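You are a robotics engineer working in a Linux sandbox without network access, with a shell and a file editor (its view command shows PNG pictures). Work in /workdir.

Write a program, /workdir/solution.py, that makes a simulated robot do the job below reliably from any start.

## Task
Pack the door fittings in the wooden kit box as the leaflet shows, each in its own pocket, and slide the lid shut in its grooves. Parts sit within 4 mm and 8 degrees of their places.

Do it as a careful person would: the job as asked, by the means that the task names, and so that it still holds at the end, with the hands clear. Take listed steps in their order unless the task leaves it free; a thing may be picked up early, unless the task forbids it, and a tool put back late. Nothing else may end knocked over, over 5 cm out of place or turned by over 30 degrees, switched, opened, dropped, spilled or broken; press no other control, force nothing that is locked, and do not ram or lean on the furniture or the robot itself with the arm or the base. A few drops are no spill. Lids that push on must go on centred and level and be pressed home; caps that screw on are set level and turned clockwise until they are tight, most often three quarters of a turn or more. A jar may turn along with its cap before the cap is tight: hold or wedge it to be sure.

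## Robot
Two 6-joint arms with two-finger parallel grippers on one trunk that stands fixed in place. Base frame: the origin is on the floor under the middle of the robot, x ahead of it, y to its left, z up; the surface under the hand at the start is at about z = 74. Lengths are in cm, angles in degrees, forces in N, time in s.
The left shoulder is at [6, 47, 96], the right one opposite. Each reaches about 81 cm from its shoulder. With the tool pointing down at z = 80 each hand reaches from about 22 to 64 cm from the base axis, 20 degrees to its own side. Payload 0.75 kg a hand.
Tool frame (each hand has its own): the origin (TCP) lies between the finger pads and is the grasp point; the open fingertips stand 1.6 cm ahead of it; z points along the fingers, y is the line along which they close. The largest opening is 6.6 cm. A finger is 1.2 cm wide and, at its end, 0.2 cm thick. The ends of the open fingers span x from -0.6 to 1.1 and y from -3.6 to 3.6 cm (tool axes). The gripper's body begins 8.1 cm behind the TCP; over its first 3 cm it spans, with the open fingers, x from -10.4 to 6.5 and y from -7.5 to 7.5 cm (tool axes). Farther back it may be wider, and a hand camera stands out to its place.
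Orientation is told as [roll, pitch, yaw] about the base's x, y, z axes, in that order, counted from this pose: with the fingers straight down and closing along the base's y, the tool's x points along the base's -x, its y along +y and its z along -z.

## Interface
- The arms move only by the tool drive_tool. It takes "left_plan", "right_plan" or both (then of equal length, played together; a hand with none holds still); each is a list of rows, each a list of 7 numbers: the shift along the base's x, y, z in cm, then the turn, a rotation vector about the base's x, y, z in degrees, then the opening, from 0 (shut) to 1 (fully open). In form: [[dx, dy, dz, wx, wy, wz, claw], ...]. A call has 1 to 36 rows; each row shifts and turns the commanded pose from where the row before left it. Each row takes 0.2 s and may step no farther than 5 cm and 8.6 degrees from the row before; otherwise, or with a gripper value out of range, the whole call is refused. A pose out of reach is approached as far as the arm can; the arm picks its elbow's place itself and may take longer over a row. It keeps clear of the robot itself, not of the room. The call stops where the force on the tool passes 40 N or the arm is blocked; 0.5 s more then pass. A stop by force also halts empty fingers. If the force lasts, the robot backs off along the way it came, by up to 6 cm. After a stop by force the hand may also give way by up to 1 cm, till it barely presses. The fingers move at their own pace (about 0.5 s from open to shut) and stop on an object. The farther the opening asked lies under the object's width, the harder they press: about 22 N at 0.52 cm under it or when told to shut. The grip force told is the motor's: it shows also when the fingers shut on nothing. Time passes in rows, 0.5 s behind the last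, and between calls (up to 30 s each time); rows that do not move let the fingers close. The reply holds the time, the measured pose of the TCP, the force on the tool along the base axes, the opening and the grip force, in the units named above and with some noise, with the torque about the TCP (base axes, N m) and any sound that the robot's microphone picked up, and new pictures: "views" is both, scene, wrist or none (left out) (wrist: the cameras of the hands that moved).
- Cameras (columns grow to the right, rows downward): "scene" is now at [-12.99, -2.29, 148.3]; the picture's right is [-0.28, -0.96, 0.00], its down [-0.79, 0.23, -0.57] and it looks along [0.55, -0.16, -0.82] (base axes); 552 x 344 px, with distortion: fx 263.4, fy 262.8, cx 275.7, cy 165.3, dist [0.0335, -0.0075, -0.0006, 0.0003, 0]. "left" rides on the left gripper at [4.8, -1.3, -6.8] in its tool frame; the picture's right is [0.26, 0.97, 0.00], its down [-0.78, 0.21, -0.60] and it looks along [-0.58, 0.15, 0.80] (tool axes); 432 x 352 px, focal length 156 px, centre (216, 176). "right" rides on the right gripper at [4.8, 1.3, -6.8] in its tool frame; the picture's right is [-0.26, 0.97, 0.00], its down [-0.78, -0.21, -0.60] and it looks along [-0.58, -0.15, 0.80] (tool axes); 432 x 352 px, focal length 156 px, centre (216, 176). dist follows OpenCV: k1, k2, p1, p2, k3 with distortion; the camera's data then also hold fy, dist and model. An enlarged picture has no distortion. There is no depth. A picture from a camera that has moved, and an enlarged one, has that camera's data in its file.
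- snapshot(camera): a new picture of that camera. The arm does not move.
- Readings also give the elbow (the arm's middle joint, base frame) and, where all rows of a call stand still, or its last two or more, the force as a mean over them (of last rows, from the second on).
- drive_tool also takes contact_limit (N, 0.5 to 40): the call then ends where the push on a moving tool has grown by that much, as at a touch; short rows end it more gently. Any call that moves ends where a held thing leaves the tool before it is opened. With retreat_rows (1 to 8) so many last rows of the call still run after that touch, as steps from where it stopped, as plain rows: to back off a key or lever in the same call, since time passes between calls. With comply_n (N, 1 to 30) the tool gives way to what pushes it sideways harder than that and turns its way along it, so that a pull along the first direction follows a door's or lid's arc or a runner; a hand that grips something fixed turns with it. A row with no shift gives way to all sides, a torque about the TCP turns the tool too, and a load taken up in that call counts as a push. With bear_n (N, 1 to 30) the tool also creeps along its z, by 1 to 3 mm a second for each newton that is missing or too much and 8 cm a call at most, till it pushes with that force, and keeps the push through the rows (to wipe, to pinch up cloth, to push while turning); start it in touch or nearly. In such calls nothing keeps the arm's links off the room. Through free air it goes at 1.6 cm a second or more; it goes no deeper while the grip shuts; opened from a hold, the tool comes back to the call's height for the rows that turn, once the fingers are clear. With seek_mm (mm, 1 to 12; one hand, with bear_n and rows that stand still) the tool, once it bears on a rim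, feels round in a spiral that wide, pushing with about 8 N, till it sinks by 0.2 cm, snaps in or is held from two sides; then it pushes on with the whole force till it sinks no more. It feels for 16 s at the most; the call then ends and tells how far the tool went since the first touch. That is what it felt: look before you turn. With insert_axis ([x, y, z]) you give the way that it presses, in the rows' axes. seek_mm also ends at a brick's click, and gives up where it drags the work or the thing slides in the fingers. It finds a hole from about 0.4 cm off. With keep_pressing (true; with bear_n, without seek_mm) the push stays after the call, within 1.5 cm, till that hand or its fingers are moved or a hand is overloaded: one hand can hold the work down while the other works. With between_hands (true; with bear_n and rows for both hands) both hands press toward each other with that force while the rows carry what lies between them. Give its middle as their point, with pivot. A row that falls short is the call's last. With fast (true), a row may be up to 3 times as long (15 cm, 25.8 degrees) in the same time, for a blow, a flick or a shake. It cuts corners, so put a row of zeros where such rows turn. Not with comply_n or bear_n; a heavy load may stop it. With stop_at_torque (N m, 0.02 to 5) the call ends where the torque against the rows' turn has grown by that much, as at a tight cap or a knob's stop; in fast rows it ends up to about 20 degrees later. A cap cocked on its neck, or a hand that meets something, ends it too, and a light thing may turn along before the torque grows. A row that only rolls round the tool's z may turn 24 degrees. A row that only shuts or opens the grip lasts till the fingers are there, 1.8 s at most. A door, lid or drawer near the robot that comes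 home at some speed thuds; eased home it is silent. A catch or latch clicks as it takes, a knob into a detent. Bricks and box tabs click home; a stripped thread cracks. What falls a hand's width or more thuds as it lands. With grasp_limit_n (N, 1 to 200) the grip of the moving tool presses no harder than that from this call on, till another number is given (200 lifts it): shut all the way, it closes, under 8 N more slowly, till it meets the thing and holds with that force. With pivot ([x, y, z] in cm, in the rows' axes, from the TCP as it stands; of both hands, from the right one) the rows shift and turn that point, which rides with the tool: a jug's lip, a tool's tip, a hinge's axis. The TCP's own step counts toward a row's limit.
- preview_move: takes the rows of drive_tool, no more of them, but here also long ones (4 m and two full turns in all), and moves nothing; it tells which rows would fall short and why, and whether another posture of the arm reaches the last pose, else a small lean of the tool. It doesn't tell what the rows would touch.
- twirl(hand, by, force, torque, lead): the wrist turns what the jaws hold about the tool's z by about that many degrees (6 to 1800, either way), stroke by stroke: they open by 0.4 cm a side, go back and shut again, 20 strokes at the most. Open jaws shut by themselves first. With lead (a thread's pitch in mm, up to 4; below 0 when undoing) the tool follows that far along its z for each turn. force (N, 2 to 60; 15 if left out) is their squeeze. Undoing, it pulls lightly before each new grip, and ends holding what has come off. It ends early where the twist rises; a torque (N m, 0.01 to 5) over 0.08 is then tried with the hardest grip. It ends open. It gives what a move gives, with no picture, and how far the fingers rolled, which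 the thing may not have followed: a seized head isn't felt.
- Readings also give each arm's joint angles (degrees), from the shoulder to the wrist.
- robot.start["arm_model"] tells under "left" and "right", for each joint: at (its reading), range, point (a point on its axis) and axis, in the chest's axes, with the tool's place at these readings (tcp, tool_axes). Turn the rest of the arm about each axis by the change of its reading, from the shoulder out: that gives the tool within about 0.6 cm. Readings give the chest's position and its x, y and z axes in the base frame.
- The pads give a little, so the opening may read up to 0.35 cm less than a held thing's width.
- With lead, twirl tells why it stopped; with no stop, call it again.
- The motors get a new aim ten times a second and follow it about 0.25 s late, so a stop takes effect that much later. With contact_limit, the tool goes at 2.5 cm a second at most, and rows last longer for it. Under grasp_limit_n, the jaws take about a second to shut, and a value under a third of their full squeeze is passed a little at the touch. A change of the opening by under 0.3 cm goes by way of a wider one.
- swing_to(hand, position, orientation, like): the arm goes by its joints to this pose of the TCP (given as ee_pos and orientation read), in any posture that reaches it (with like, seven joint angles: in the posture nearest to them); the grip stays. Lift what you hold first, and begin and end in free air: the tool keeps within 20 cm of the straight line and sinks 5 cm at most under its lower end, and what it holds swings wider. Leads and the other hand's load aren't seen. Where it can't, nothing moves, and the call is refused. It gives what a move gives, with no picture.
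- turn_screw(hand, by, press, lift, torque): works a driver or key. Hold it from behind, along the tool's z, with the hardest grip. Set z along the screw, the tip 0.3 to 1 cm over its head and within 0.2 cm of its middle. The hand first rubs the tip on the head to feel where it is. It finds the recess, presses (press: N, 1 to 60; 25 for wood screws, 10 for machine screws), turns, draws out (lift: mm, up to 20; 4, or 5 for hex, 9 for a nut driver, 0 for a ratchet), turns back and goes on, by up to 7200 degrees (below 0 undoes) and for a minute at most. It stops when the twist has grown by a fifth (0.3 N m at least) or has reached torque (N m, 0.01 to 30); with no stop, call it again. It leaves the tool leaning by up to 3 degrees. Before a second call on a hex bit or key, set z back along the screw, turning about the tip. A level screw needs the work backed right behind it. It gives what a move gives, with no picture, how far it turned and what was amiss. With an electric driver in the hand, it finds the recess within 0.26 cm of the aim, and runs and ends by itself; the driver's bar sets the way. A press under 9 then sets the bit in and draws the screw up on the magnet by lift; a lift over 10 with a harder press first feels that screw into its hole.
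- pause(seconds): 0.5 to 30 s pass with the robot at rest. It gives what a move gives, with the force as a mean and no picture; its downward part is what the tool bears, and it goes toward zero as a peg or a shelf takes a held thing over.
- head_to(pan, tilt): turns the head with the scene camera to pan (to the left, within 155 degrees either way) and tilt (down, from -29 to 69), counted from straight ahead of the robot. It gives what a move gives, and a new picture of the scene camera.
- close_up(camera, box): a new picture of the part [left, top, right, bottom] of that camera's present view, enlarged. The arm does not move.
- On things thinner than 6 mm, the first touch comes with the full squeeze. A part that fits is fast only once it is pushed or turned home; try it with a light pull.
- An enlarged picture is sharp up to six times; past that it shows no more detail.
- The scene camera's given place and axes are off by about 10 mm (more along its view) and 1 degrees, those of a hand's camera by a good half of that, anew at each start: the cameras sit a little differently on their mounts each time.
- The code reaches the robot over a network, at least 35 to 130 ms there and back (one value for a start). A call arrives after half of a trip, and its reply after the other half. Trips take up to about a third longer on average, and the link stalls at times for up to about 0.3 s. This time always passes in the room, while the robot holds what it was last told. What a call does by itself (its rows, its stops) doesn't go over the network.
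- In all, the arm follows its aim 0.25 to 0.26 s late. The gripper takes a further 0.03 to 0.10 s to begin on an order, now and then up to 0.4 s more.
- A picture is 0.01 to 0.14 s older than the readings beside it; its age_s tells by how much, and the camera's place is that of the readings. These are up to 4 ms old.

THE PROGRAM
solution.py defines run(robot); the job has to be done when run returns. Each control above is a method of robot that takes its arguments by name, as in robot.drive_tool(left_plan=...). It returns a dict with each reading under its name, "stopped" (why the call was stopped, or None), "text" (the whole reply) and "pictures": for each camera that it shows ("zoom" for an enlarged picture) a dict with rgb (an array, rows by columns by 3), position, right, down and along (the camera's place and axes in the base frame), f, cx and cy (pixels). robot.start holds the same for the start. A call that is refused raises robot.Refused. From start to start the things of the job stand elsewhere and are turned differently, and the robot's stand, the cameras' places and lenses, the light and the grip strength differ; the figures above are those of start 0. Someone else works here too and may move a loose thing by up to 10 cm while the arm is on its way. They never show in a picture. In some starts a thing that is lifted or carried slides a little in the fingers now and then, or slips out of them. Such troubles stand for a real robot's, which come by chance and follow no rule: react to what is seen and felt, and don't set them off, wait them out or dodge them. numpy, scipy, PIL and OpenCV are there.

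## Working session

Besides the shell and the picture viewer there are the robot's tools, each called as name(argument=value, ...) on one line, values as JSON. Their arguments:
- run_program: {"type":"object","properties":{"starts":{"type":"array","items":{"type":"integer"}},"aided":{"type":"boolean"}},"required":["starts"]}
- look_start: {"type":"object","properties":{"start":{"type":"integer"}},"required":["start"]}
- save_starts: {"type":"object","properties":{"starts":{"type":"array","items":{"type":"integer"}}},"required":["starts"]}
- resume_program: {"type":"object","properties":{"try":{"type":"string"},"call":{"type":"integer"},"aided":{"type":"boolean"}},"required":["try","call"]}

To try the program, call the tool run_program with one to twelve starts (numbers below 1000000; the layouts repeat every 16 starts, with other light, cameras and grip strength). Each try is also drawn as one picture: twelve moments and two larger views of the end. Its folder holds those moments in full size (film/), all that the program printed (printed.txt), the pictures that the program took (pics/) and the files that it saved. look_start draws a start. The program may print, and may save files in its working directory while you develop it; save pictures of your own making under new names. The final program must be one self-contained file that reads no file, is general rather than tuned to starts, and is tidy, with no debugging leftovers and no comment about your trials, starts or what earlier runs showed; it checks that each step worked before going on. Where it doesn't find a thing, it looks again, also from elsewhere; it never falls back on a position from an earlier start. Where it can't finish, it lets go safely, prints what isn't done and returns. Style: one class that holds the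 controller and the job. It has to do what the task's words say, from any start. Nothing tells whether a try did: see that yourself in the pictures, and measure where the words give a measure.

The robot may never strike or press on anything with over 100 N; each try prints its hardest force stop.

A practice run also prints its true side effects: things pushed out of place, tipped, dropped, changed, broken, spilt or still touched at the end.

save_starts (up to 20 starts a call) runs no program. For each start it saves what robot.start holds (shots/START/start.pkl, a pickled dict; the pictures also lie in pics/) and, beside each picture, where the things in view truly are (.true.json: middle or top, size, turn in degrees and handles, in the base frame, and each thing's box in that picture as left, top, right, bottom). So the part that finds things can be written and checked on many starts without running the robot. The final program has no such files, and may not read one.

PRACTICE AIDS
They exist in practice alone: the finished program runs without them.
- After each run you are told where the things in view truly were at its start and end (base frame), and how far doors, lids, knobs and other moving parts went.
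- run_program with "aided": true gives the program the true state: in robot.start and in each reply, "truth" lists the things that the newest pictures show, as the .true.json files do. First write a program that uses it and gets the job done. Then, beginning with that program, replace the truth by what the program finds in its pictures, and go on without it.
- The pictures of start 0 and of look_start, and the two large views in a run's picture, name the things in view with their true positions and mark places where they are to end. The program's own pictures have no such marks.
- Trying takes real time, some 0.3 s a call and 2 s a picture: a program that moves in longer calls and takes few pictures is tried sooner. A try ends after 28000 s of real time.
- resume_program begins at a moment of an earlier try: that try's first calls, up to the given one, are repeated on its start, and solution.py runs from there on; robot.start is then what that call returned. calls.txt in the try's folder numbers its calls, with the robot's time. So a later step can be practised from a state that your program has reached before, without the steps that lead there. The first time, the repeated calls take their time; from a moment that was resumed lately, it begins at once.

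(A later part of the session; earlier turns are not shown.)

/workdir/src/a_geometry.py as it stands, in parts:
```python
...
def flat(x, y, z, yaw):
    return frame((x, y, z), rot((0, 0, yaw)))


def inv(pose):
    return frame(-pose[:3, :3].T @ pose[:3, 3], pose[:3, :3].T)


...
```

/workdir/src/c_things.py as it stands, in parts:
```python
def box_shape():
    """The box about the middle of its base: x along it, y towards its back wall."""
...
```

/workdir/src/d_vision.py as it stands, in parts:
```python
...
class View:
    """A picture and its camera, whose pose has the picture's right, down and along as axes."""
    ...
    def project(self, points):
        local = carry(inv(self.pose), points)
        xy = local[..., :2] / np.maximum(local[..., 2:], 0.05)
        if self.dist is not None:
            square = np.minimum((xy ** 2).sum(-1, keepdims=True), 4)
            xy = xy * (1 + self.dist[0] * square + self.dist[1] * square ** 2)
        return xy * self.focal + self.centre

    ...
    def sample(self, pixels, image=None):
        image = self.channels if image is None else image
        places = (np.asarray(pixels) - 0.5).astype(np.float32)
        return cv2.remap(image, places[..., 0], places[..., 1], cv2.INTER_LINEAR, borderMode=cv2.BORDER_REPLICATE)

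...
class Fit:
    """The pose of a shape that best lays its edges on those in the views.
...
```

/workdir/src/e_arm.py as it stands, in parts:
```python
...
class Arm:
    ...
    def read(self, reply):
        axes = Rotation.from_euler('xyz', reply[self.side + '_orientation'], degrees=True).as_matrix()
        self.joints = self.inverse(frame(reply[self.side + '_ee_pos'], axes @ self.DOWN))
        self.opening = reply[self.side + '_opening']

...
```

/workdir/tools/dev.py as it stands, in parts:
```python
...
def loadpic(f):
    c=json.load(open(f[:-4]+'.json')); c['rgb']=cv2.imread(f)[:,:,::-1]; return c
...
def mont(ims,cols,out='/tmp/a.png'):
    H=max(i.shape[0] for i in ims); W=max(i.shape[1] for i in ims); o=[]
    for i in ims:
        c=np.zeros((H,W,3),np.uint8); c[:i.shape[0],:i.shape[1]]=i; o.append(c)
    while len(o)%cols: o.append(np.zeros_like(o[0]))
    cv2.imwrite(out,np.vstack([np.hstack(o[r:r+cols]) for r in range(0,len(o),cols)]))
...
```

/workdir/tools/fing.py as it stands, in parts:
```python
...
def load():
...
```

```bash
cd /workdir && cat src/h_control.py exp/rec.py exp/e1.py tools/build.py tools/dev.py
```

```text
# ---------------------------------------------------------------- the controller and the job

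class Trouble(Exception):
    """A step did not go as it should."""


def eased(length, pace):
    """The parts of a way that are done after each row, with a gentle start and a gentler end."""
    done = [0.0]
    while done[-1] < length:
        done.append(done[-1] + min(pace, 0.4 * pace + done[-1], 0.55 * (length - done[-1]) + 0.06 * pace))
    return np.minimum(np.array(done[1:] or [1.0]) / max(length, 1e-9), 1.0)


class KitPacker:
    """Drives the robot through the job."""

    def __init__(self, robot):
        self.robot = robot
        self.left, self.right = self.arms = [Arm(side, robot.start) for side in ('left', 'right')]
        self.calibration = Calibration(self.arms)

    # ------------------------------------------------------------ moving

    def send(self, arm, aims, **limits):
        """Leads the arm's aim through rows of joints. Returns why the robot stopped, or None."""
        rows, poses = [], arm.forward(np.vstack([arm.aim, aims]))
        for here, there in zip(poses, poses[1:]):
            step = gap(there, here)
            parts = int(max(norm(step[:3]) / 4.95, norm(step[3:]) / 8.5)) + 1
            rows += [[*map(float, step / parts), arm.claw]] * parts
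        arm.aim = aims[-1]
        for first in range(0, len(rows), 36):
            reply = self.robot.drive_tool(**{arm.side + '_plan': rows[first:first + 36]}, **limits)
            for each in self.arms:
                each.read(reply)
            if reply['stopped']:
                arm.aim = arm.joints.copy()
                arm.lead_doubt[:, 0, 0] += 0.5
                return reply['stopped']
        return None

    def follow(self, arm, path, free=True, **limits):
        """Takes the true joints along a path, leading each by its friction, then lets them rest.

        Unless the way is free, something may hold the tool back, and nothing is learned from it.
        """
        sag, play = arm.lead.T
        start, left_at, ways, aims = arm.joints, arm.joints, np.zeros(6), []
        for joints in path - arm.offsets:
            moving = np.abs(joints - left_at) > STILL
            ways = np.where(moving, np.sign(joints - left_at), ways)
            left_at = np.where(moving, joints, left_at)
            aims.append(joints + sag + ways * play)
        stopped = self.send(arm, np.array(aims + aims[-1:] * 2 + [joints + sag]), **limits)
        if free and not stopped:
            arm.learn(aims[-1], ways, np.abs(joints - start)[1:5].max())
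        return stopped

    def line(self, arm, goal, pace=4.5, start=None):
        """True joints along the straight way of the tool to a pose."""
        start = arm.pose if start is None else start
        step = gap(goal, start)
        parts = eased(max(norm(step[:3]), 0.56 * norm(step[3:])), pace)
        return arm.inverse(np.array([nudged(start, part * step) for part in parts]))

    def arc(self, arm, goal, start):
        """True joints along the way on which they all turn evenly and the tool's height changes evenly."""
        ends = arm.inverse(np.array([start, goal]))
        sketch = arm.forward(ends[0] + np.outer(np.linspace(0, 1, 13), ends[1] - ends[0]))
        steps = np.array([gap(b, a) for a, b in zip(sketch, sketch[1:])])
        parts = eased(12 * max(norm(steps[:, :3]).max(), 0.56 * norm(steps[:, 3:]).max()), 4.3)
        poses = arm.forward(ends[0] + np.outer(parts, ends[1] - ends[0]))
        poses[:, 2, 3] = np.maximum(poses[:, 2, 3], start[2, 3] + parts * (goal[2, 3] - start[2, 3]))
        return arm.inverse(np.array([arm.raised(pose, 0) for pose in poses]))

    def route(self, arm, goal, height):
        """The way up to a height, over, and down to a pose."""
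        start, over = arm.raised(arm.pose, height), arm.raised(goal, height)
        legs = [self.line(arm, start, 3.0)] if start[2, 3] > arm.pose[2, 3] + 0.3 else []
        legs.append(self.arc(arm, over, start))
        if over[2, 3] > goal[2, 3] + 0.01:
            legs.append(self.line(arm, goal, 3.0, over))
        return np.vstack(legs)

    def settle(self, arm, goal, within=0.03, tries=5):
        """Brings the tool to rest on a pose nearby."""
        for _ in range(tries):
            miss = gap(goal, arm.pose)
            if max(norm(miss[:3]), 0.08 * norm(miss[3:])) < within:
                return
            stopped = self.follow(arm, self.line(arm, goal, 1.5))
            if stopped:
                raise Trouble(stopped)

    def set_opening(self, arm, opening):
        arm.claw = float(np.clip(opening / 6.6, 0, 1))
        return self.send(arm, np.array([arm.aim] * 2))

    # ------------------------------------------------------------ looking

    def look(self, arm):
        return View(self.robot.snapshot(camera=arm.side)['pictures'][arm.side], arm.camera)

    def look_closer(self, arm, wide, point, zoom):
        """An enlarged picture around a point of a wide view."""
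        half = wide.size / (2 * zoom)
        middle = np.clip(wide.project(point), half, wide.size - half)
        box = [int(round(edge)) for edge in np.r_[middle - half, middle + half]]
        return View(self.robot.close_up(camera=arm.side if arm else 'scene', box=box)['pictures']['zoom'], wide.pose)
import pickle, time
np.set_printoptions(suppress=True,precision=2,linewidth=170)
class Rec:
    def __init__(s,robot): s.r=robot; s.start=robot.start; s.Refused=robot.Refused; s.log=[]; s.tag=''; s.last=robot.start
    def __getattr__(s,n):
        f=getattr(s.r,n)
        def g(**kw):
            r=f(**kw); s.log.append((s.tag,n,kw,r))
            if 'left_ee_pos' in r: s.last=r
            return r
        return g
    def save(s): pickle.dump((s.start,s.log),open('log.pkl','wb'))
def rough_fingers(op):
    out=[]
    for s in(1,-1):
        y=op/2
        c=np.array([[x,s*(y+dy),z] for z,xs,dys in((2.4,(-1.2,1.7),(-.8,1.)),(-5,(-2.5,3.9),(-.9,3)),(-8,(-2,3.6),(-.9,3.))) for x in xs for dy in dys])
        out.append(Solid(c,'unknown'))
    return Shape(out,5)
def run(robot):
    R=Rec(robot); k=KitPacker(R); box=box_shape(); lid=lid_shape(); out=open('out.txt','w')
    def say(*a): print(*a,file=out); out.flush()
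    def err(a,g,tag): say(tag,a.side,'t',R.last['t'],gap(g,a.pose),'| sag',a.lead[:,0],'play',a.lead[:,1])
    def go(a,g,h,tag=''):
        s=k.follow(a,k.route(a,g,h)); err(a,g,'route '+tag+str(s or ''))
    def fine(a,g):
        for i in range(3):
            m=gap(g,a.pose)
            if max(norm(m[:3]),.08*norm(m[3:]))<.03: break
            k.settle(a,g,tries=1); err(a,g,'  settle')
    data=[]
    try:
        for a in k.arms: go(a,frame((20,45*a.sign,106),tool_axes(0)),105)
        tr=R.head_to(pan=0,tilt=50)['truth']
        T=lambda n:[flat(*t['centre'][:2],74,t['yaw']) for t in tr if n in t['name']]
        marks=[(box,k.calibration.mark(T('kit box')[0])),(lid,k.calibration.mark(T('lid')[0]))]
        L=T('lid')[0][:3,3]
        for a in k.arms:
            az=heading(L-a.shoulder)
            for i,(dx,dy,z,yaw,lean) in enumerate([(0,10,94,-45,10),(6,10,88,-10,15),(2,12,88,-100,0),(4,10,86,-170,-10),(-3,12,86,70,10),(4,8,84,0,-15),(6,6,88,-40,32)]):
                g=frame((L[0]+dx,dy*a.sign,z),tool_axes(az+a.sign*(45+yaw),lean)); g=a.raised(g,0)
                go(a,g,88); R.tag='cal'; v=k.look(a); fing=(rough_fingers(a.opening),a.pose); s=1 if i<3 else .4
                for sh,m in marks:
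                    P=k.calibration.place(m); sp=np.diag([.7,.7,.7,2.5,2.5,2.5])*s
                    for j in range(3): sp[:3,3+j]=np.cross(np.radians(sp[3:,3+j]),P[:3,3]-a.pose[:3,3])
                    F=Fit([v],sh,P,sp,[fing]); say('  fit',m,round(F.share,2),F.found,gap(F.pose,P))
                    if F.share>.6 and F.found>100: k.calibration.add(a,m,F); data.append(('cal',a.side,len(R.log)-1,m,F.pose,a.camera))
                k.calibration.solve(); say('  cal',k.calibration.errors[k.arms.index(a)],np.array(k.calibration.marks).ravel())
            g=frame((L[0]-3,L[1]+6*a.sign,80.5),tool_axes(0)); g=a.raised(g,0); go(a,g,88); fine(a,g)
            for op in(6.6,4.0,2.6,1.0,0):
                k.set_opening(a,op); R.tag='finger'; v=k.look(a); k.look_closer(a,v,carry(a.pose,(0,0,0)),2)
            k.set_opening(a,6.6)
            done=set()
            for t in sorted(tr,key=lambda t:norm(np.array(t['centre'])-a.shoulder)):
                n=t['name']; c=np.array(t['centre'])
                if n in done or 'box' in n or 'lid' in n or (c[1]-L[1])*a.sign<0 or t['foot_top_z'][0]>74.2 or t['tilt']>5: continue
                done.add(n); az=heading(c-a.shoulder); D=norm((c-a.shoulder)[:2])
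                for dy in((-80,0,80) if D<56 else (0,25)):
                    lean=0 if D<56 else np.degrees(np.arcsin(min((D-53)/20,.75)))
                    g=a.raised(frame((c[0],c[1],82.5),tool_axes(az+dy,lean)),0); go(a,g,88,n); fine(a,g)
                    R.tag='part '+n; v=k.look(a); k.look_closer(a,v,c,3)
                    data.append(('part',a.side,len(R.log)-1,t,a.camera))
            go(a,frame((20,45*a.sign,106),tool_axes(0)),92)
        say(k.calibration.errors,k.calibration.misses(np.r_[k.calibration.errors.ravel(),np.ravel(k.calibration.marks)])[30:].std())
        R.tag='scene'; w=View(R.snapshot(camera='scene')['pictures']['scene'])
        for p in[(60,0,76),(36,0,74),(58,24,74),(34,24,74),(58,-33,74),(34,-33,74),(78,0,85)]: k.look_closer(None,w,np.array(p)+[0,L[1],0],4)
        for yaw in(0,90):
            g=frame((25,-20,100),tool_axes(yaw,-35 if yaw==0 else 0)); go(k.right,g,100); R.tag='hand'; w=View(R.snapshot(camera='scene')['pictures']['scene']); k.look_closer(None,w,carry(g,(0,0,-6)),3)
    finally:
        R.save(); pickle.dump((data,k.calibration.errors,k.calibration.marks,[a.mount for a in k.arms]),open('data.pkl','wb'))
# build.py [extra dev file ...] -> solution.py
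import sys,glob
parts=[open(f).read() for f in sorted(glob.glob('/workdir/src/[a-z]_*.py'))]+['\n\n'+open(f).read() for f in sys.argv[1:]]
s=''.join(parts); compile(s,'solution.py','exec'); open('/workdir/solution.py','w').write(s); print(s.count('\n'),'lines')
import sys, glob, json, pickle, os, time
sys.path.insert(0,'/workdir')
for _f in sorted(glob.glob('/workdir/src/[a-z]_*.py')):
    exec(compile(open(_f).read(),_f,'exec'),globals())
np.set_printoptions(suppress=True,precision=2,linewidth=170)
def loadpic(f):
    c=json.load(open(f[:-4]+'.json')); c['rgb']=cv2.imread(f)[:,:,::-1]; return c
def draw(view,items,sc=2,gain=1.0,im=None):
    if im is None:
        im=cv2.resize((255*(view.rgb[:,:,::-1]/255)**(1/gain)).astype(np.uint8),None,fx=sc,fy=sc,interpolation=cv2.INTER_CUBIC)
    for shape,pose,others in items:
        o=Outline(view,shape,pose,others,3000)
        if len(o.points)==0: continue
        px=view.project(carry(pose,o.points)); off,st=o.search(px,2)
        for p,a,b in zip(px,off,st):
            cv2.circle(im,(int((p[0]*sc-.5)*16),int((p[1]*sc-.5)*16)),10,(0,255,0) if abs(a)<1.2 and b>.2 else (0,0,255),-1,cv2.LINE_AA,4)
    return im
def mont(ims,cols,out='/tmp/a.png'):
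    H=max(i.shape[0] for i in ims); W=max(i.shape[1] for i in ims); o=[]
    for i in ims:
        c=np.zeros((H,W,3),np.uint8); c[:i.shape[0],:i.shape[1]]=i; o.append(c)
    while len(o)%cols: o.append(np.zeros_like(o[0]))
    cv2.imwrite(out,np.vstack([np.hstack(o[r:r+cols]) for r in range(0,len(o),cols)]))
R0=np.diag([-1.,1,-1])
def tcp(r,h): return frame(r[h+'_ee_pos'],Rotation.from_euler('xyz',r[h+'_orientation'],degrees=True).as_matrix()@R0)
```

```bash
cd /workdir && cat tools/parts.py tools/fing2.py tools/mont.py && cat shots/0/pics/000_scene.true.json | head -c 3500; ls shots/0/pics runs/003_start0/pics
```

```text
exec(open('/workdir/tools/dev.py').read()); exec(open('/workdir/tools/ba2.py').read())
def along(c,order): return c[:,order]
def make(P,kind):
    p=type('P',(),P)
    if kind=='wall spacer':
        return Shape([Solid(turned([(-1.9,p.r-p.c),(-1.9+p.c,p.r),(1.9-p.c,p.r),(1.9,p.r-p.c)],24),'black'),Solid(turned([(-1.91,p.h),(1.91,p.h)],16),'hole')],.15)
    if kind=='anti-jump disc':
        return Shape([Solid(turned([(-.9,p.r-p.c),(-.9+p.c,p.r),(.9-p.c,p.r),(.9,p.r-p.c)],32),'white'),Solid(turned([(-.91,p.h),(.91,p.h)],12),'black')],.15)
    if kind=='wax pot':
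        return Shape([Solid(turned([(-2.3,p.r),(p.z1,p.r),(p.z2,p.r2)],32),'yellow'),Solid(turned([(p.z2,p.rc),(2.3-p.c,p.rc),(2.3,p.rc-p.c)],24),'black')],.15)
    if kind=='track stop':
        S=[Solid(block(-2.3,p.x1,-p.g,p.g,-1.8,p.zs),'black')]+[Solid(block(-2.3,p.x1,s*p.g,s*p.w,-1.8,p.top),'black') for s in(1,-1)]
        return Shape(S+[Solid(turned([(p.x1,p.rb),(p.x2,p.rb),(p.x3,p.rb2)],16)[:,[2,0,1]]+[0,0,p.zb],'red')],.15)
    if kind=='floor guide':
        S=[Solid(block(-p.w,p.w,-p.l,p.l,-1.7,p.zb),'metal'),Solid(block(-p.t,p.t,-p.l2,p.l2,p.zb,p.top),'metal')]
        return Shape(S+[Solid(turned([(-1.71,p.h),(p.zb+.01,p.h)],12)+[s*p.hx,s*p.hy,0],'black') for s in(1,-1)],.15,shiny=True)
    if kind=='coach screw':
        S=[turned([(p.y0,p.rh),(p.y1,p.rh)],6),turned([(p.y1,p.r),(p.y2,p.r)],12,15),turned([(p.y2,p.rt),(p.y3,p.rt2),(p.y4,.03)],12,15)]
        return Shape([Solid(c[:,[0,2,1]],'black') for c in S],.15)
PS={'wall spacer':dict(r=1.3,c=.08,h=.55),'anti-jump disc':dict(r=1.7,c=.12,h=.28),'wax pot':dict(r=1.55,z1=.6,z2=1.0,r2=1.1,rc=1.08,c=.1),
 'track stop':dict(x1=1.3,g=.4,zs=.2,w=1.2,top=1.8,rb=.72,x2=2.05,x3=2.3,rb2=.5,zb=-.7),'floor guide':dict(w=1.2,l=2.2,zb=-1.4,t=.25,l2=2.2,top=1.7,h=.24,hx=.75,hy=1.3),
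 'coach screw':dict(y0=-3.8,y1=-3.15,rh=.83,r=.45,y2=-.4,rt=.42,y3=2.9,rt2=.4,y4=3.8)}
ims=[]
for kind in PS:
    obs=[];G={}
    for run in('007_start0','007_start3'):
        st,log=pickle.load(open(f'runs/{run}/log.pkl','rb')); data=pickle.load(open(f'runs/{run}/data.pkl','rb'))[0]
        for d in data:
            if d[0]!='part' or d[3]['name']!=kind or (kind=='wax pot' and run[-1]=='3'): continue
            t=d[3]; v=View(log[d[2]][3]['pictures']['zoom'],d[4]); T=flat(*t['centre'],t['yaw'])
            if 'screw' in kind: T=frame(T[:3,3]*[1,1,0]+[0,0,74.6],T[:3,:3]@rot((-2.2,0,0)))
            F=Fit([v],make(PS[kind],kind),T,[.7,.7,.05,.4,.4,4 if kind in('track stop','floor guide','coach screw') else .01])
            k=len(G); G[k]=[F.pose,[.3,.3,.07,.4,.4,2],F.pose]; obs.append((v,kind,k,[]))
    print(kind); bundle2(make,PS[kind],obs,G,(10,8,6,5,4,3,3,2,2,2))
    print('  z',[G[k][0][2,3].round(2) for k in G])
    for v,_,k,_ in obs[:1]+obs[1::2][-3:]+obs[:1]*(len(obs)<3)*2:
        ims.append(draw(v,[(make(PS[kind],kind),G[k][0],[])],sc=1,gain=1.7)[30:-30,70:-70])
mont(ims,6)
exec(open('/workdir/tools/fing.py').read().split("if __name__")[0]); exec(open('/workdir/tools/ba2.py').read())
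V=load()
def make(P,op):
    S=[];p=type('P',(),P)
    for s in(1,-1):
        def sec(z,x0,x1,y1,d=0): y0=p.y0+p.sl*(1.5-z); return [[x,s*(op/2+y),z] for x,y in((x0,y0),(x1,y0),(x0,y1),(x1+d,y1))]
        ring=circle(p.kx,p.kz,p.kr,12)
        S+=[Solid(np.array(sec(p.zt,p.xa,p.xb,p.y1)+sec(-2,p.xc,p.xd,p.y3)),'finger'),
            Solid(np.array(sec(-2,p.xc,p.xd,p.y3)+sec(-5,p.xe,p.xf,p.y4)),'finger'),
            Solid(np.vstack([np.c_[ring[:,0],s*(op/2+y+0*ring[:,1]),ring[:,1]] for y in(p.y0+p.sl*(1.5-ring[:,1]),p.k1)]+[sec(-8,p.xg,p.xh,p.k1)]),'finger')]
    return Shape(S,0.12)
P=dict(zt=1.52,xa=-.18,xb=.88,y0=0.0,sl=.1,y1=.08,xc=-1.33,xd=1.55,y3=1.55,xe=-2.3,xf=2.2,y4=2.5,kx=1.5,kz=-5.6,kr=1.5,k1=2.45,xg=-2.5,xh=1.5)
G={k:[np.eye(4),[.02,.02,.04,.15,.15,.7],np.eye(4)] for k,v,op,n in V}
G['007_start0right'][0]=nudged(np.eye(4),np.array([0,0,.05,0,.1,-1.3]))
obs=[(v,round(op,1),k,[]) for k,v,op,n in V if op>.5]
bundle2(make,P,obs,G,(14,12,10,8,6,6,5,5,4,4,3,3,2,2))
for k in G: print(k,gap(G[k][0],np.eye(4)))
mont([draw(V[i][1],[(make(P,V[i][2]),G[V[i][0]][0],[])],sc=.8,gain=2) for i in(20,21,27,10,15,17,4,36)],4,'/tmp/b.png')
ims=[]
for run in('007_start0','007_start3'):
    st,log=pickle.load(open(f'runs/{run}/log.pkl','rb')); data=pickle.load(open(f'runs/{run}/data.pkl','rb'))[0]
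    for d in data:
        if d[0]=='part': ims.append(cv2.resize((255*(log[d[2]][3]['pictures']['zoom']['rgb'][20:-20,60:-60,::-1]/255)**.6).astype(np.uint8),None,fx=.68,fy=.68,interpolation=cv2.INTER_AREA))
print(len(ims)); mont(ims,8)
a=cv2.imread('/tmp/a.png'); b=cv2.imread('/tmp/b.png'); mont([a],1); w=max(a.shape[1],b.shape[1]); cv2.imwrite('/tmp/a.png',np.vstack([np.pad(x,((0,0),(0,w-x.shape[1]),(0,0))) for x in(b,a)]))
import sys, cv2, numpy as np
# usage: mont.py out cols scale files...
out=sys.argv[1]; cols=int(sys.argv[2]); sc=float(sys.argv[3]); fs=sys.argv[4:]
ims=[cv2.imread(f) for f in fs]
H=max(i.shape[0] for i in ims); W=max(i.shape[1] for i in ims)
o=[]
for f,i in zip(fs,ims):
    c=np.zeros((H,W,3),np.uint8); c[:i.shape[0],:i.shape[1]]=i
    c=cv2.resize(c,None,fx=sc,fy=sc,interpolation=cv2.INTER_CUBIC if sc>1 else cv2.INTER_AREA)
    cv2.putText(c,f.split('/')[-1][:-4],(2,12),0,0.4,(0,255,255),1)
    o.append(c)
while len(o)%cols: o.append(np.zeros_like(o[0]))
cv2.imwrite(out,np.vstack([np.hstack(o[r:r+cols]) for r in range(0,len(o),cols)]))
{"time_s": 0.0, "things": [{"name": "wooden kit box", "centre": [59.1, -4.6, 77.4], "size": [30.0, 18.8, 6.9], "yaw": -87.0, "tilt": 0, "foot_top_z": [74.0, 80.9], "box": [176, 92, 271, 153]}, {"name": "sliding lid", "centre": [36.0, -5.3, 75.2], "size": [28.9, 17.8, 2.4], "yaw": -91.0, "tilt": 0, "foot_top_z": [74.0, 76.4], "box": [194, 142, 290, 206]}, {"name": "wall spacer", "centre": [29.4, 29.0, 75.9], "size": [2.6, 2.6, 3.8], "yaw": -141.0, "tilt": 0, "foot_top_z": [74.0, 77.8], "box": [122, 209, 137, 223]}, {"name": "wall spacer", "centre": [34.7, 28.0, 75.9], "size": [2.6, 2.6, 3.8], "yaw": -63.0, "tilt": 0, "foot_top_z": [74.0, 77.8], "box": [126, 194, 140, 206]}, {"name": "wall spacer", "centre": [28.2,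 12.9, 75.9], "size": [2.6, 2.6, 3.8], "yaw": 19.0, "tilt": 0, "foot_top_z": [74.0, 77.8], "box": [180, 198, 193, 211]}, {"name": "wall spacer", "centre": [40.1, 25.1, 75.9], "size": [2.6, 2.6, 3.8], "yaw": -42.0, "tilt": 0, "foot_top_z": [74.0, 77.8], "box": [136, 176, 150, 189]}, {"name": "coach screw", "centre": [54.6, 25.0, 75.2], "size": [1.7, 7.6, 1.4], "yaw": 173.0, "tilt": 60, "foot_top_z": [73.9, 76.4], "box": [130, 147, 155, 152]}, {"name": "coach screw", "centre": [43.0, 16.6, 74.6], "size": [1.7, 7.6, 1.4], "yaw": 124.0, "tilt": 2, "foot_top_z": [73.7, 75.5], "box": [162, 163, 179, 178]}, {"name": "coach screw", "centre": [57.6, 32.1, 74.6], "size": [1.7, 7.6, 1.4], "yaw": -91.0, "tilt": 2, "foot_top_z": [73.7, 75.5], "box": [119, 141, 124, 158]}, {"name": "coach screw", "centre": [60.5, 13.4, 74.6], "size": [1.7, 7.6, 1.4], "yaw": 89.0, "tilt": 2, "foot_top_z": [73.7, 75.5], "box": [173, 122, 178, 139]}, {"name": "track stop", "centre": [40.0, -32.8, 75.8], "size": [4.6, 2.4, 3.6], "yaw": -47.0, "tilt": 0, "foot_top_z": [74.0, 77.6], "box": [307, 134, 319, 150]}, {"name": "track stop", "centre": [32.8, -35.4, 75.8], "size": [4.6, 2.4, 3.6], "yaw": -106.0, "tilt": 0, "foot_top_z": [74.0, 77.6], "box": [321, 149, 335, 160]}, {"name": "anti-jump disc", "centre": [56.2, -25.3, 74.9], "size": [3.4, 3.4, 1.8], "yaw": 16.0, "tilt": 0, "foot_top_z": [74.0, 75.8], "box": [275, 112, 284, 121]}, {"name": "anti-jump disc", "centre": [58.2, -35.0, 74.9], "size": [3.4, 3.4, 1.8], "yaw": -40.0, "tilt": 0, "foot_top_z": [74.0, 75.8], "box": [297, 102, 306, 111]}, {"name": "floor guide", "centre": [70.1, -43.5, 75.7], "size": [2.4, 4.4, 3.4], "yaw": -75.0, "tilt": 0, "foot_top_z": [74.0, 77.4], "box": [306, 76, 316, 89]}, {"name": "wax pot", "centre": [66.6, -24.4, 76.3], "size":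 [3.1, 3.1, 4.6], "yaw": 95.0, "tilt": 0, "foot_top_z": [74.0, 78.6], "box": [267, 92, 273, 103]}]}runs/003_start0/pics:
000_left.json
000_left.png
000_right.json
000_right.png
000_scene.json
000_scene.png
002_scene.json
002_scene.png
003_zoom.json
003_zoom.png
004_zoom.json
004_zoom.png
005_zoom.json
005_zoom.png
006_zoom.json
006_zoom.png
007_zoom.json
007_zoom.png

shots/0/pics:
000_left.json
000_left.png
000_left.true.json
000_right.json
000_right.png
000_right.true.json
000_scene.json
000_scene.png
000_scene.true.json
```

```bash
cd /workdir && python3 tools/mont.py /tmp/a.png 3 1 shots/{0,1,2,3,4,5,6,7,8}/pics/000_scene.png && python3 tools/mont.py /tmp/b.png 3 1 shots/{9,10,11,12,13,14,15}/pics/000_scene.png
```

```text
(no output)
```

View /tmp/a.png

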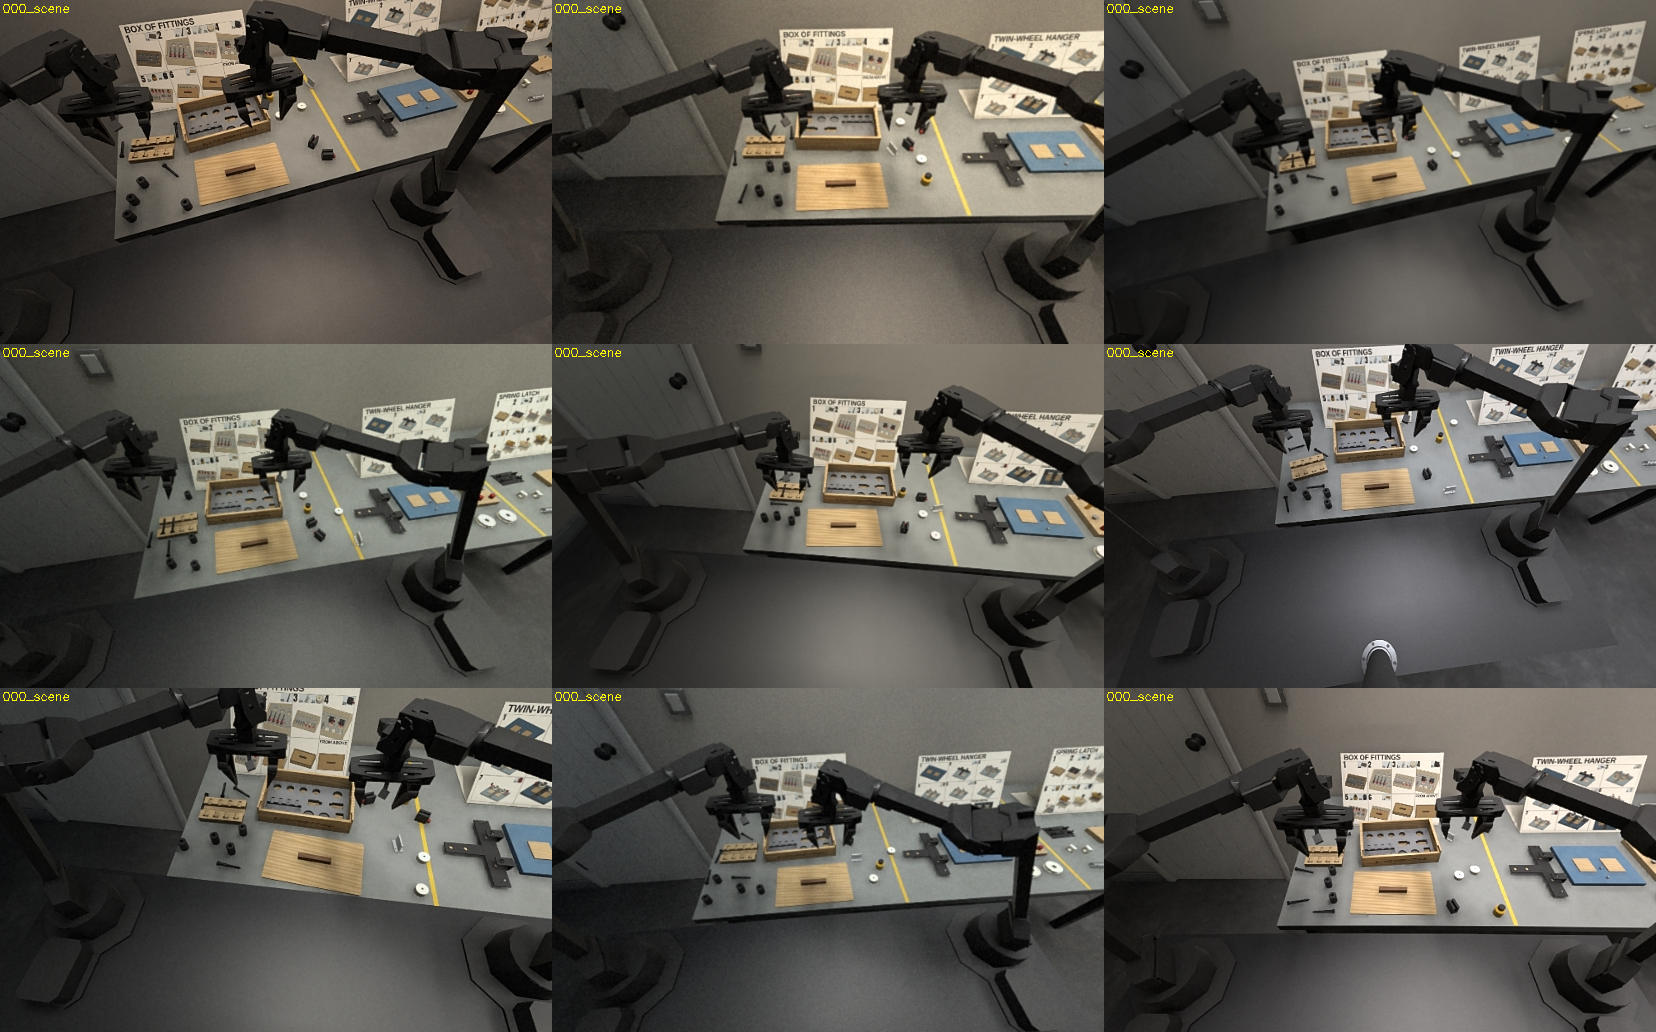

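View /tmp/b.png

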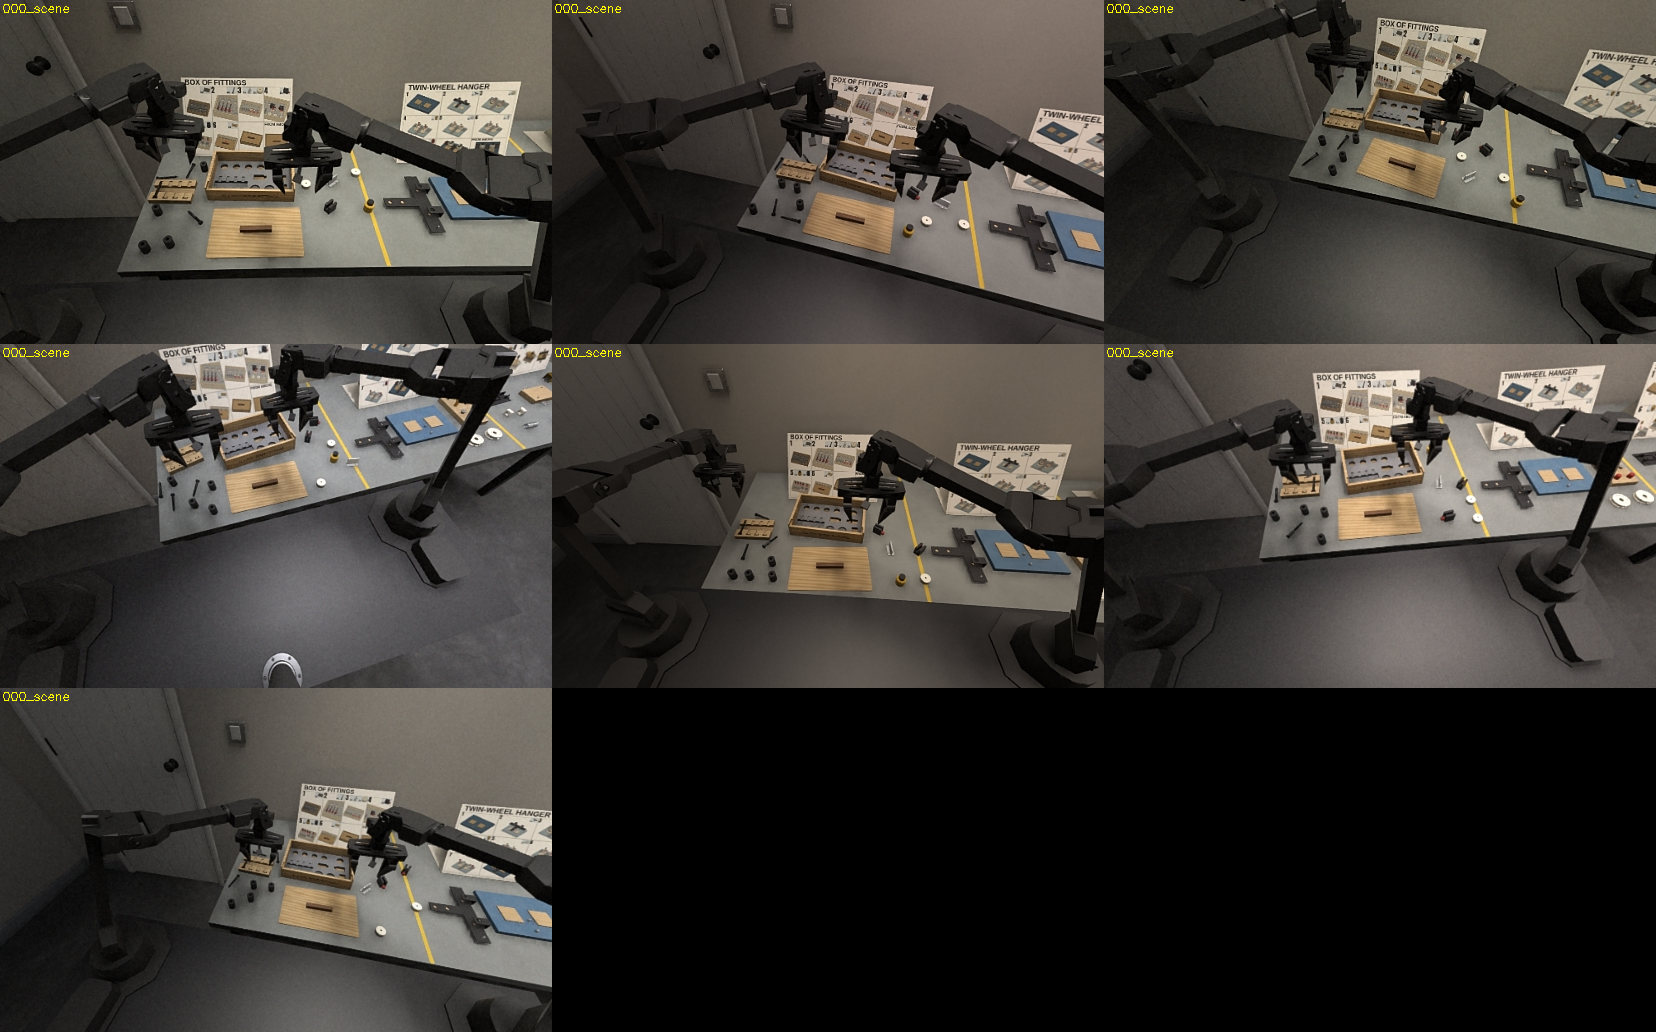

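```bash
cd /workdir && cat > /tmp/t.py <<'E'
exec(open('/workdir/tools/dev.py').read())
for n in range(16):
    T={}
    for f in glob.glob(f'shots/{n}/pics/*.true.json'):
        for t in json.load(open(f))['things']: T[(t['name'],tuple(t['centre']))]=t
    T=list(T.values()); b=[t for t in T if 'box' in t['name']][0]; l=[t for t in T if 'lid' in t['name']][0]
    D=lambda p:min(np.hypot(p[0]-6,p[1]-47),np.hypot(p[0]-6,p[1]+47))
    st=pickle.load(open(f'shots/{n}/start.pkl','rb'))
    far=sorted([(round(D(t['centre'])),t['name'].split()[-1]) for t in T if t not in(b,l)])[-3:]
    print(n,len(T),'box',b['centre'][:2],int(b['yaw']),'wall',round(D([b['centre'][0]-9,b['centre'][1]])),'lid',l['centre'][:2],int(l['yaw']),round(D(l['centre'])),far,'scr',[(t['centre'][2],t['tilt']) for t in T if 'screw' in t['name'] and t['tilt']!=2 or t['foot_top_z'][0]>74.2],st['chest position'])
E
python3 /tmp/t.py; python3 - <<'E'
import cv2,numpy as np,glob
ims=[cv2.imread(f'/workdir/runs/003_start{n}/pics/004_zoom.png') for n in range(8)]+[cv2.imread('/workdir/runs/002_start0/pics/009_zoom.png')]
H=max(i.shape[0] for i in ims);W=max(i.shape[1] for i in ims)
ims=[np.pad((255*(i/255)**.75).astype(np.uint8),((0,H-i.shape[0]),(0,W-i.shape[1]),(0,0))) for i in ims]
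cv2.imwrite('/tmp/a.png',np.vstack([np.hstack(ims[r:r+3]) for r in (0,3,6)]))
E
```

```text
0 16 box [59.1, -4.6] -87 wall 61 lid [36.0, -5.3] -91 51 [(64, 'guide'), (64, 'screw'), (65, 'pot')] scr [(75.2, 60)] [-0.01, -0.0, 96.02]
1 16 box [61.1, -4.4] 88 wall 63 lid [36.2, -4.5] -89 52 [(62, 'disc'), (62, 'screw'), (65, 'screw')] scr [] [0.0, 0.01, 95.99]
2 16 box [64.5, -10.9] -96 wall 61 lid [40.7, -15.9] -91 47 [(61, 'pot'), (67, 'guide'), (69, 'screw')] scr [(76.0, 0)] [0.03, -0.02, 95.99]
3 16 box [55.8, 0.7] -93 wall 62 lid [34.6, -1.1] -88 54 [(47, 'pot'), (54, 'disc'), (62, 'spacer')] scr [(76.0, 0), (76.0, 0)] [-0.01, 0.0, 95.99]
4 16 box [58.9, -8.4] -89 wall 58 lid [37.5, -2.8] -85 54 [(54, 'pot'), (61, 'screw'), (64, 'screw')] scr [(76.0, 0)] [0.01, -0.0, 96.0]
5 16 box [60.8, -4.8] -89 wall 62 lid [36.1, -5.8] -90 51 [(60, 'screw'), (63, 'disc'), (66, 'stop')] scr [] [0.0, -0.0, 96.0]
6 16 box [54.5, -0.3] -93 wall 61 lid [32.6, -4.1] -95 50 [(56, 'pot'), (57, 'screw'), (59, 'stop')] scr [] [0.01, 0.0, 96.01]
7 16 box [58.0, 6.4] -87 wall 59 lid [35.6, 1.2] -89 55 [(59, 'stop'), (60, 'screw'), (64, 'stop')] scr [] [0.0, 0.0, 96.02]
8 16 box [59.0, -6.5] -85 wall 60 lid [37.2, -4.0] -91 53 [(63, 'stop'), (66, 'screw'), (70, 'spacer')] scr [] [0.0, -0.01, 96.01]
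9 16 box [58.2, 7.2] -92 wall 59 lid [36.7, 5.4] -90 52 [(60, 'disc'), (62, 'spacer'), (73, 'stop')] scr [(76.0, 0)] [-0.01, -0.01, 95.98]
10 16 box [59.6, 6.9] -96 wall 60 lid [36.5, 7.3] -90 50 [(58, 'screw'), (58, 'stop'), (69, 'stop')] scr [] [0.01, 0.01, 96.02]
11 16 box [61.3, 8.1] -93 wall 60 lid [38.0, 5.5] -98 52 [(51, 'stop'), (59, 'screw'), (62, 'stop')] scr [] [0.0, 0.01, 95.98]
12 16 box [59.5, -11.7] -83 wall 57 lid [36.9, -10.7] -91 48 [(52, 'spacer'), (58, 'stop'), (70, 'screw')] scr [] [0.0, -0.01, 96.0]
13 16 box [54.8, 6.8] -95 wall 57 lid [32.5, 5.1] -87 50 [(51, 'screw'), (55, 'stop'), (70, 'disc')] scr [(76.0, 0)] [-0.01, -0.01, 95.99]
14 16 box [58.8, -9.5] -84 wall 58 lid [37.3, -6.2] -90 51 [(56, 'screw'), (60, 'screw'), (64, 'pot')] scr [(76.0, 0)] [0.0, -0.01, 96.01]
15 16 box [59.7, -4.5] -94 wall 62 lid [37.7, -6.3] -90 52 [(62, 'screw'), (64, 'pot'), (66, 'screw')] scr [(76.0, 0)] [0.01, -0.0, 96.01]
```

View /tmp/a.png

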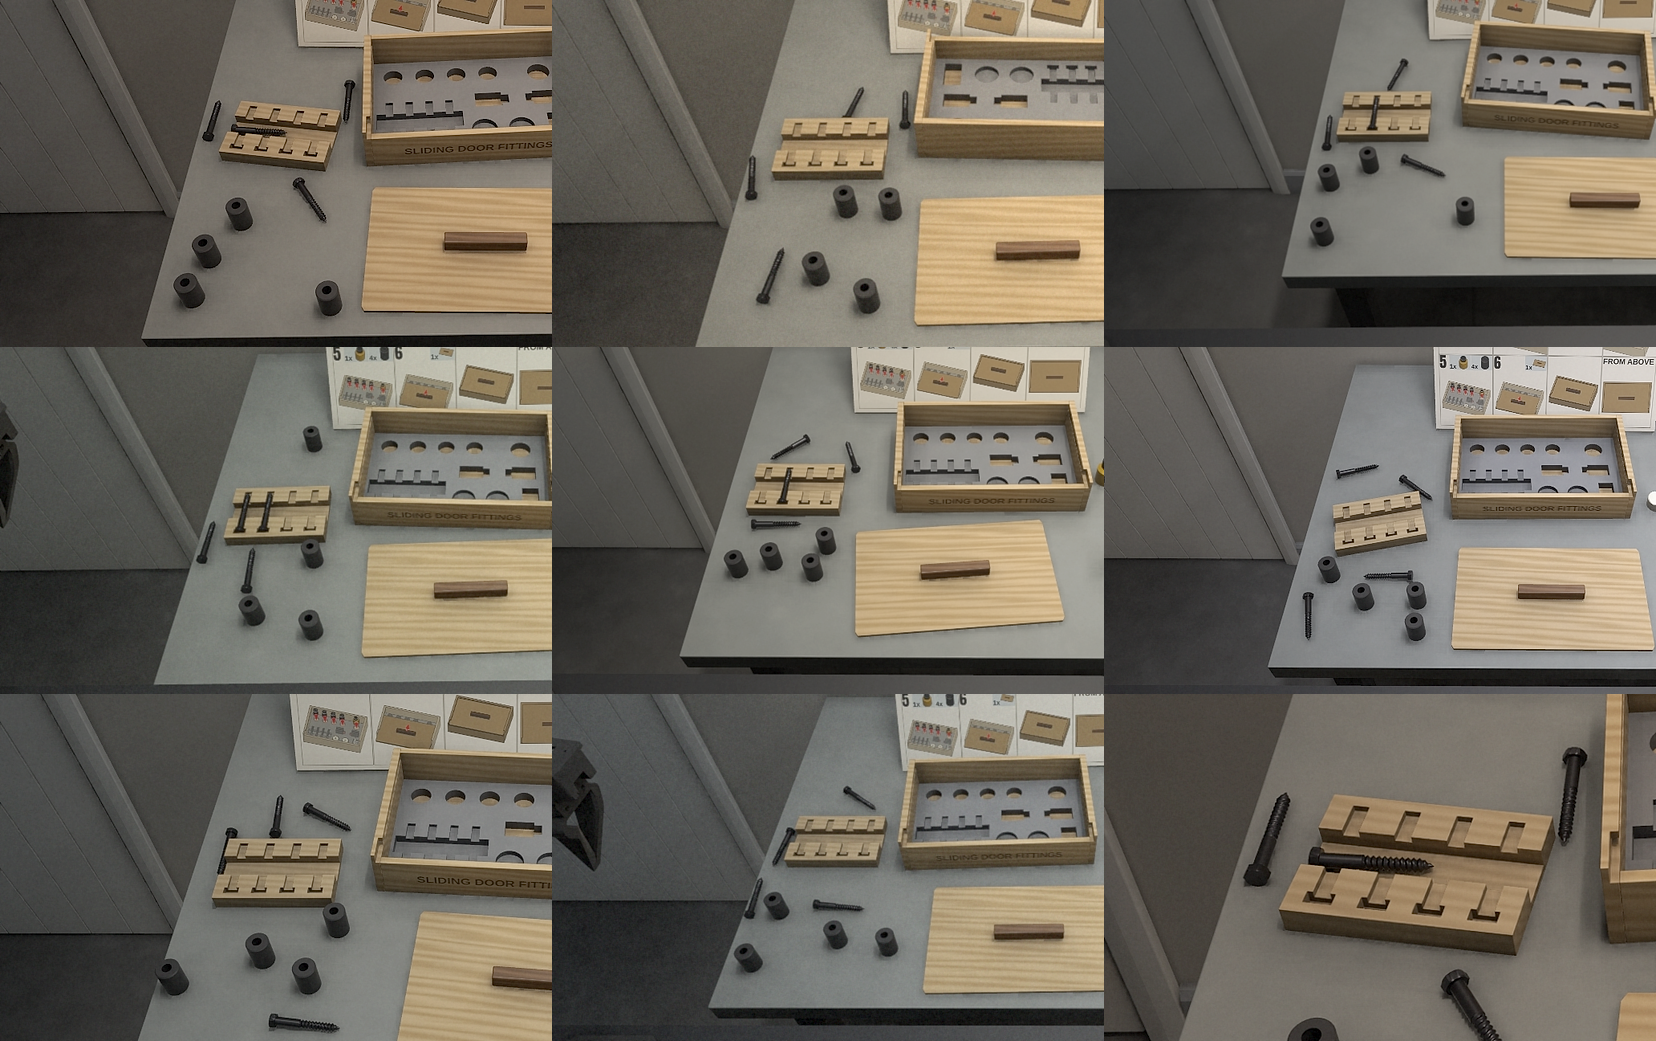

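```bash
cd /workdir && cat tools/ba2.py; cat > /tmp/t.py <<'E'
exec(open('/workdir/tools/dev.py').read())
box=box_shape(); ims=[]
for n in range(8):
    T=json.load(open(f'shots/{n}/pics/000_scene.true.json'))['things']; b=[t for t in T if 'box' in t['name']][0]; B=flat(*b['centre'][:2],74,b['yaw'])
    w=View(loadpic(f'runs/003_start{n}/pics/002_scene.png')); z=View(loadpic(f'runs/003_start{n}/pics/003_zoom.png'),w.pose); l=View(loadpic(f'runs/003_start{n}/pics/004_zoom.png'),w.pose)
    F=Fit([z,l],box,B,[1.5,1.5,1,1,1,1.5]); l.pose=B@inv(F.pose)@w.pose
    g=np.stack(np.meshgrid(np.arange(44,66,.05)[::-1],np.arange(12,40,.05)[::-1]+b['centre'][1],indexing='ij'),-1)
    im=l.sample(l.project(np.dstack([g,np.full(g.shape[:2],76.)])),l.rgb)[:,:,::-1]; im=np.ascontiguousarray((255*(im/255)**.75).astype(np.uint8)); ims.append(im); print(n,F.share)
    pickle.dump((l,b),open(f'/tmp/l{n}.pkl','wb'))
mont(ims,3)
E
python3 /tmp/t.py
```

```text
from scipy.spatial import cKDTree
def bundle2(make,P,obs,groups,reaches,fixed=(),prior=0.3,verbose=True):
    """obs: (view,key,group,others); make(P,key)->Shape; groups[g]=[pose,spread,guess]"""
    names=[k for k in P if k not in fixed]; n=len(names); G=list(groups); P0=dict(P)
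    for reach in reaches:
        N=n+6*len(G); H=np.zeros((N,N)); g=np.zeros(N); H[:n,:n]=np.eye(n)/prior**2; g[:n]=[(P0[k]-P[k])/prior**2 for k in names]; cache={}; allm=[]
        for i,k in enumerate(G):
            pr=np.diag(1/np.array(groups[k][1],float)**2); s=slice(n+6*i,n+6*i+6); H[s,s]=pr; g[s]=pr@gap(groups[k][2],groups[k][0])
        for v,key,grp,oth in obs:
            if key not in cache:
                sh=make(P,key); D=[]
                for k in names:
                    Q=dict(P); Q[k]+=1e-3; q=make(Q,key).points
                    d=(q[cKDTree(q).query(sh.points)[1]]-sh.points)/1e-3; d[norm(d)>8]=0; D.append(d)
                cache[key]=sh,np.stack(D,-1)
            sh,D=cache[key]; T=groups[grp][0]; ol=Outline(v,sh,T,oth,3000)
            if len(ol.points)<5: continue
            px,mo=ol.motion(T); off,st=ol.search(px,reach)
            A=np.einsum('ni,nij->nj',ol.across,mo); J=np.zeros((len(A),N)); J[:,:n]=np.einsum('nj,njk->nk',A[:,:3]@T[:3,:3],D[ol.index]); i=G.index(grp); J[:,n+6*i:n+6*i+6]=A
            w=np.clip((st-.12)/.3,0,1)/(1+(off/(.45*reach))**2)**2; allm.append(np.where(st>.2,off,9))
            H+=(J.T*w)@J; g+=(J.T*w)@off
        x=np.linalg.solve(H,g)
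        for k,dx in zip(names,x): P[k]+=dx
        for i,k in enumerate(G): groups[k][0]=nudged(groups[k][0],x[n+6*i:n+6*i+6])
        m=np.concatenate(allm)
    if verbose:
        print('n',len(m),'share',(np.abs(m)<1.2).mean().round(2),'med',np.median(np.abs(m[m<9])).round(2),'last step',np.abs(x[:n]).max().round(3))
        sd=np.sqrt(np.diag(np.linalg.inv(H)))
        print({k:(round(float(P[k]),3) if s<.02 else f'{P[k]:.2f}+-{s:.2f}') for k,s in zip(names,sd)})
    return P
0 0.9722222222222222
1 0.9705555555555555
2 0.95
3 0.955
4 0.9627777777777777
5 0.9588888888888889
6 0.9577777777777777
7 0.9527777777777777
```

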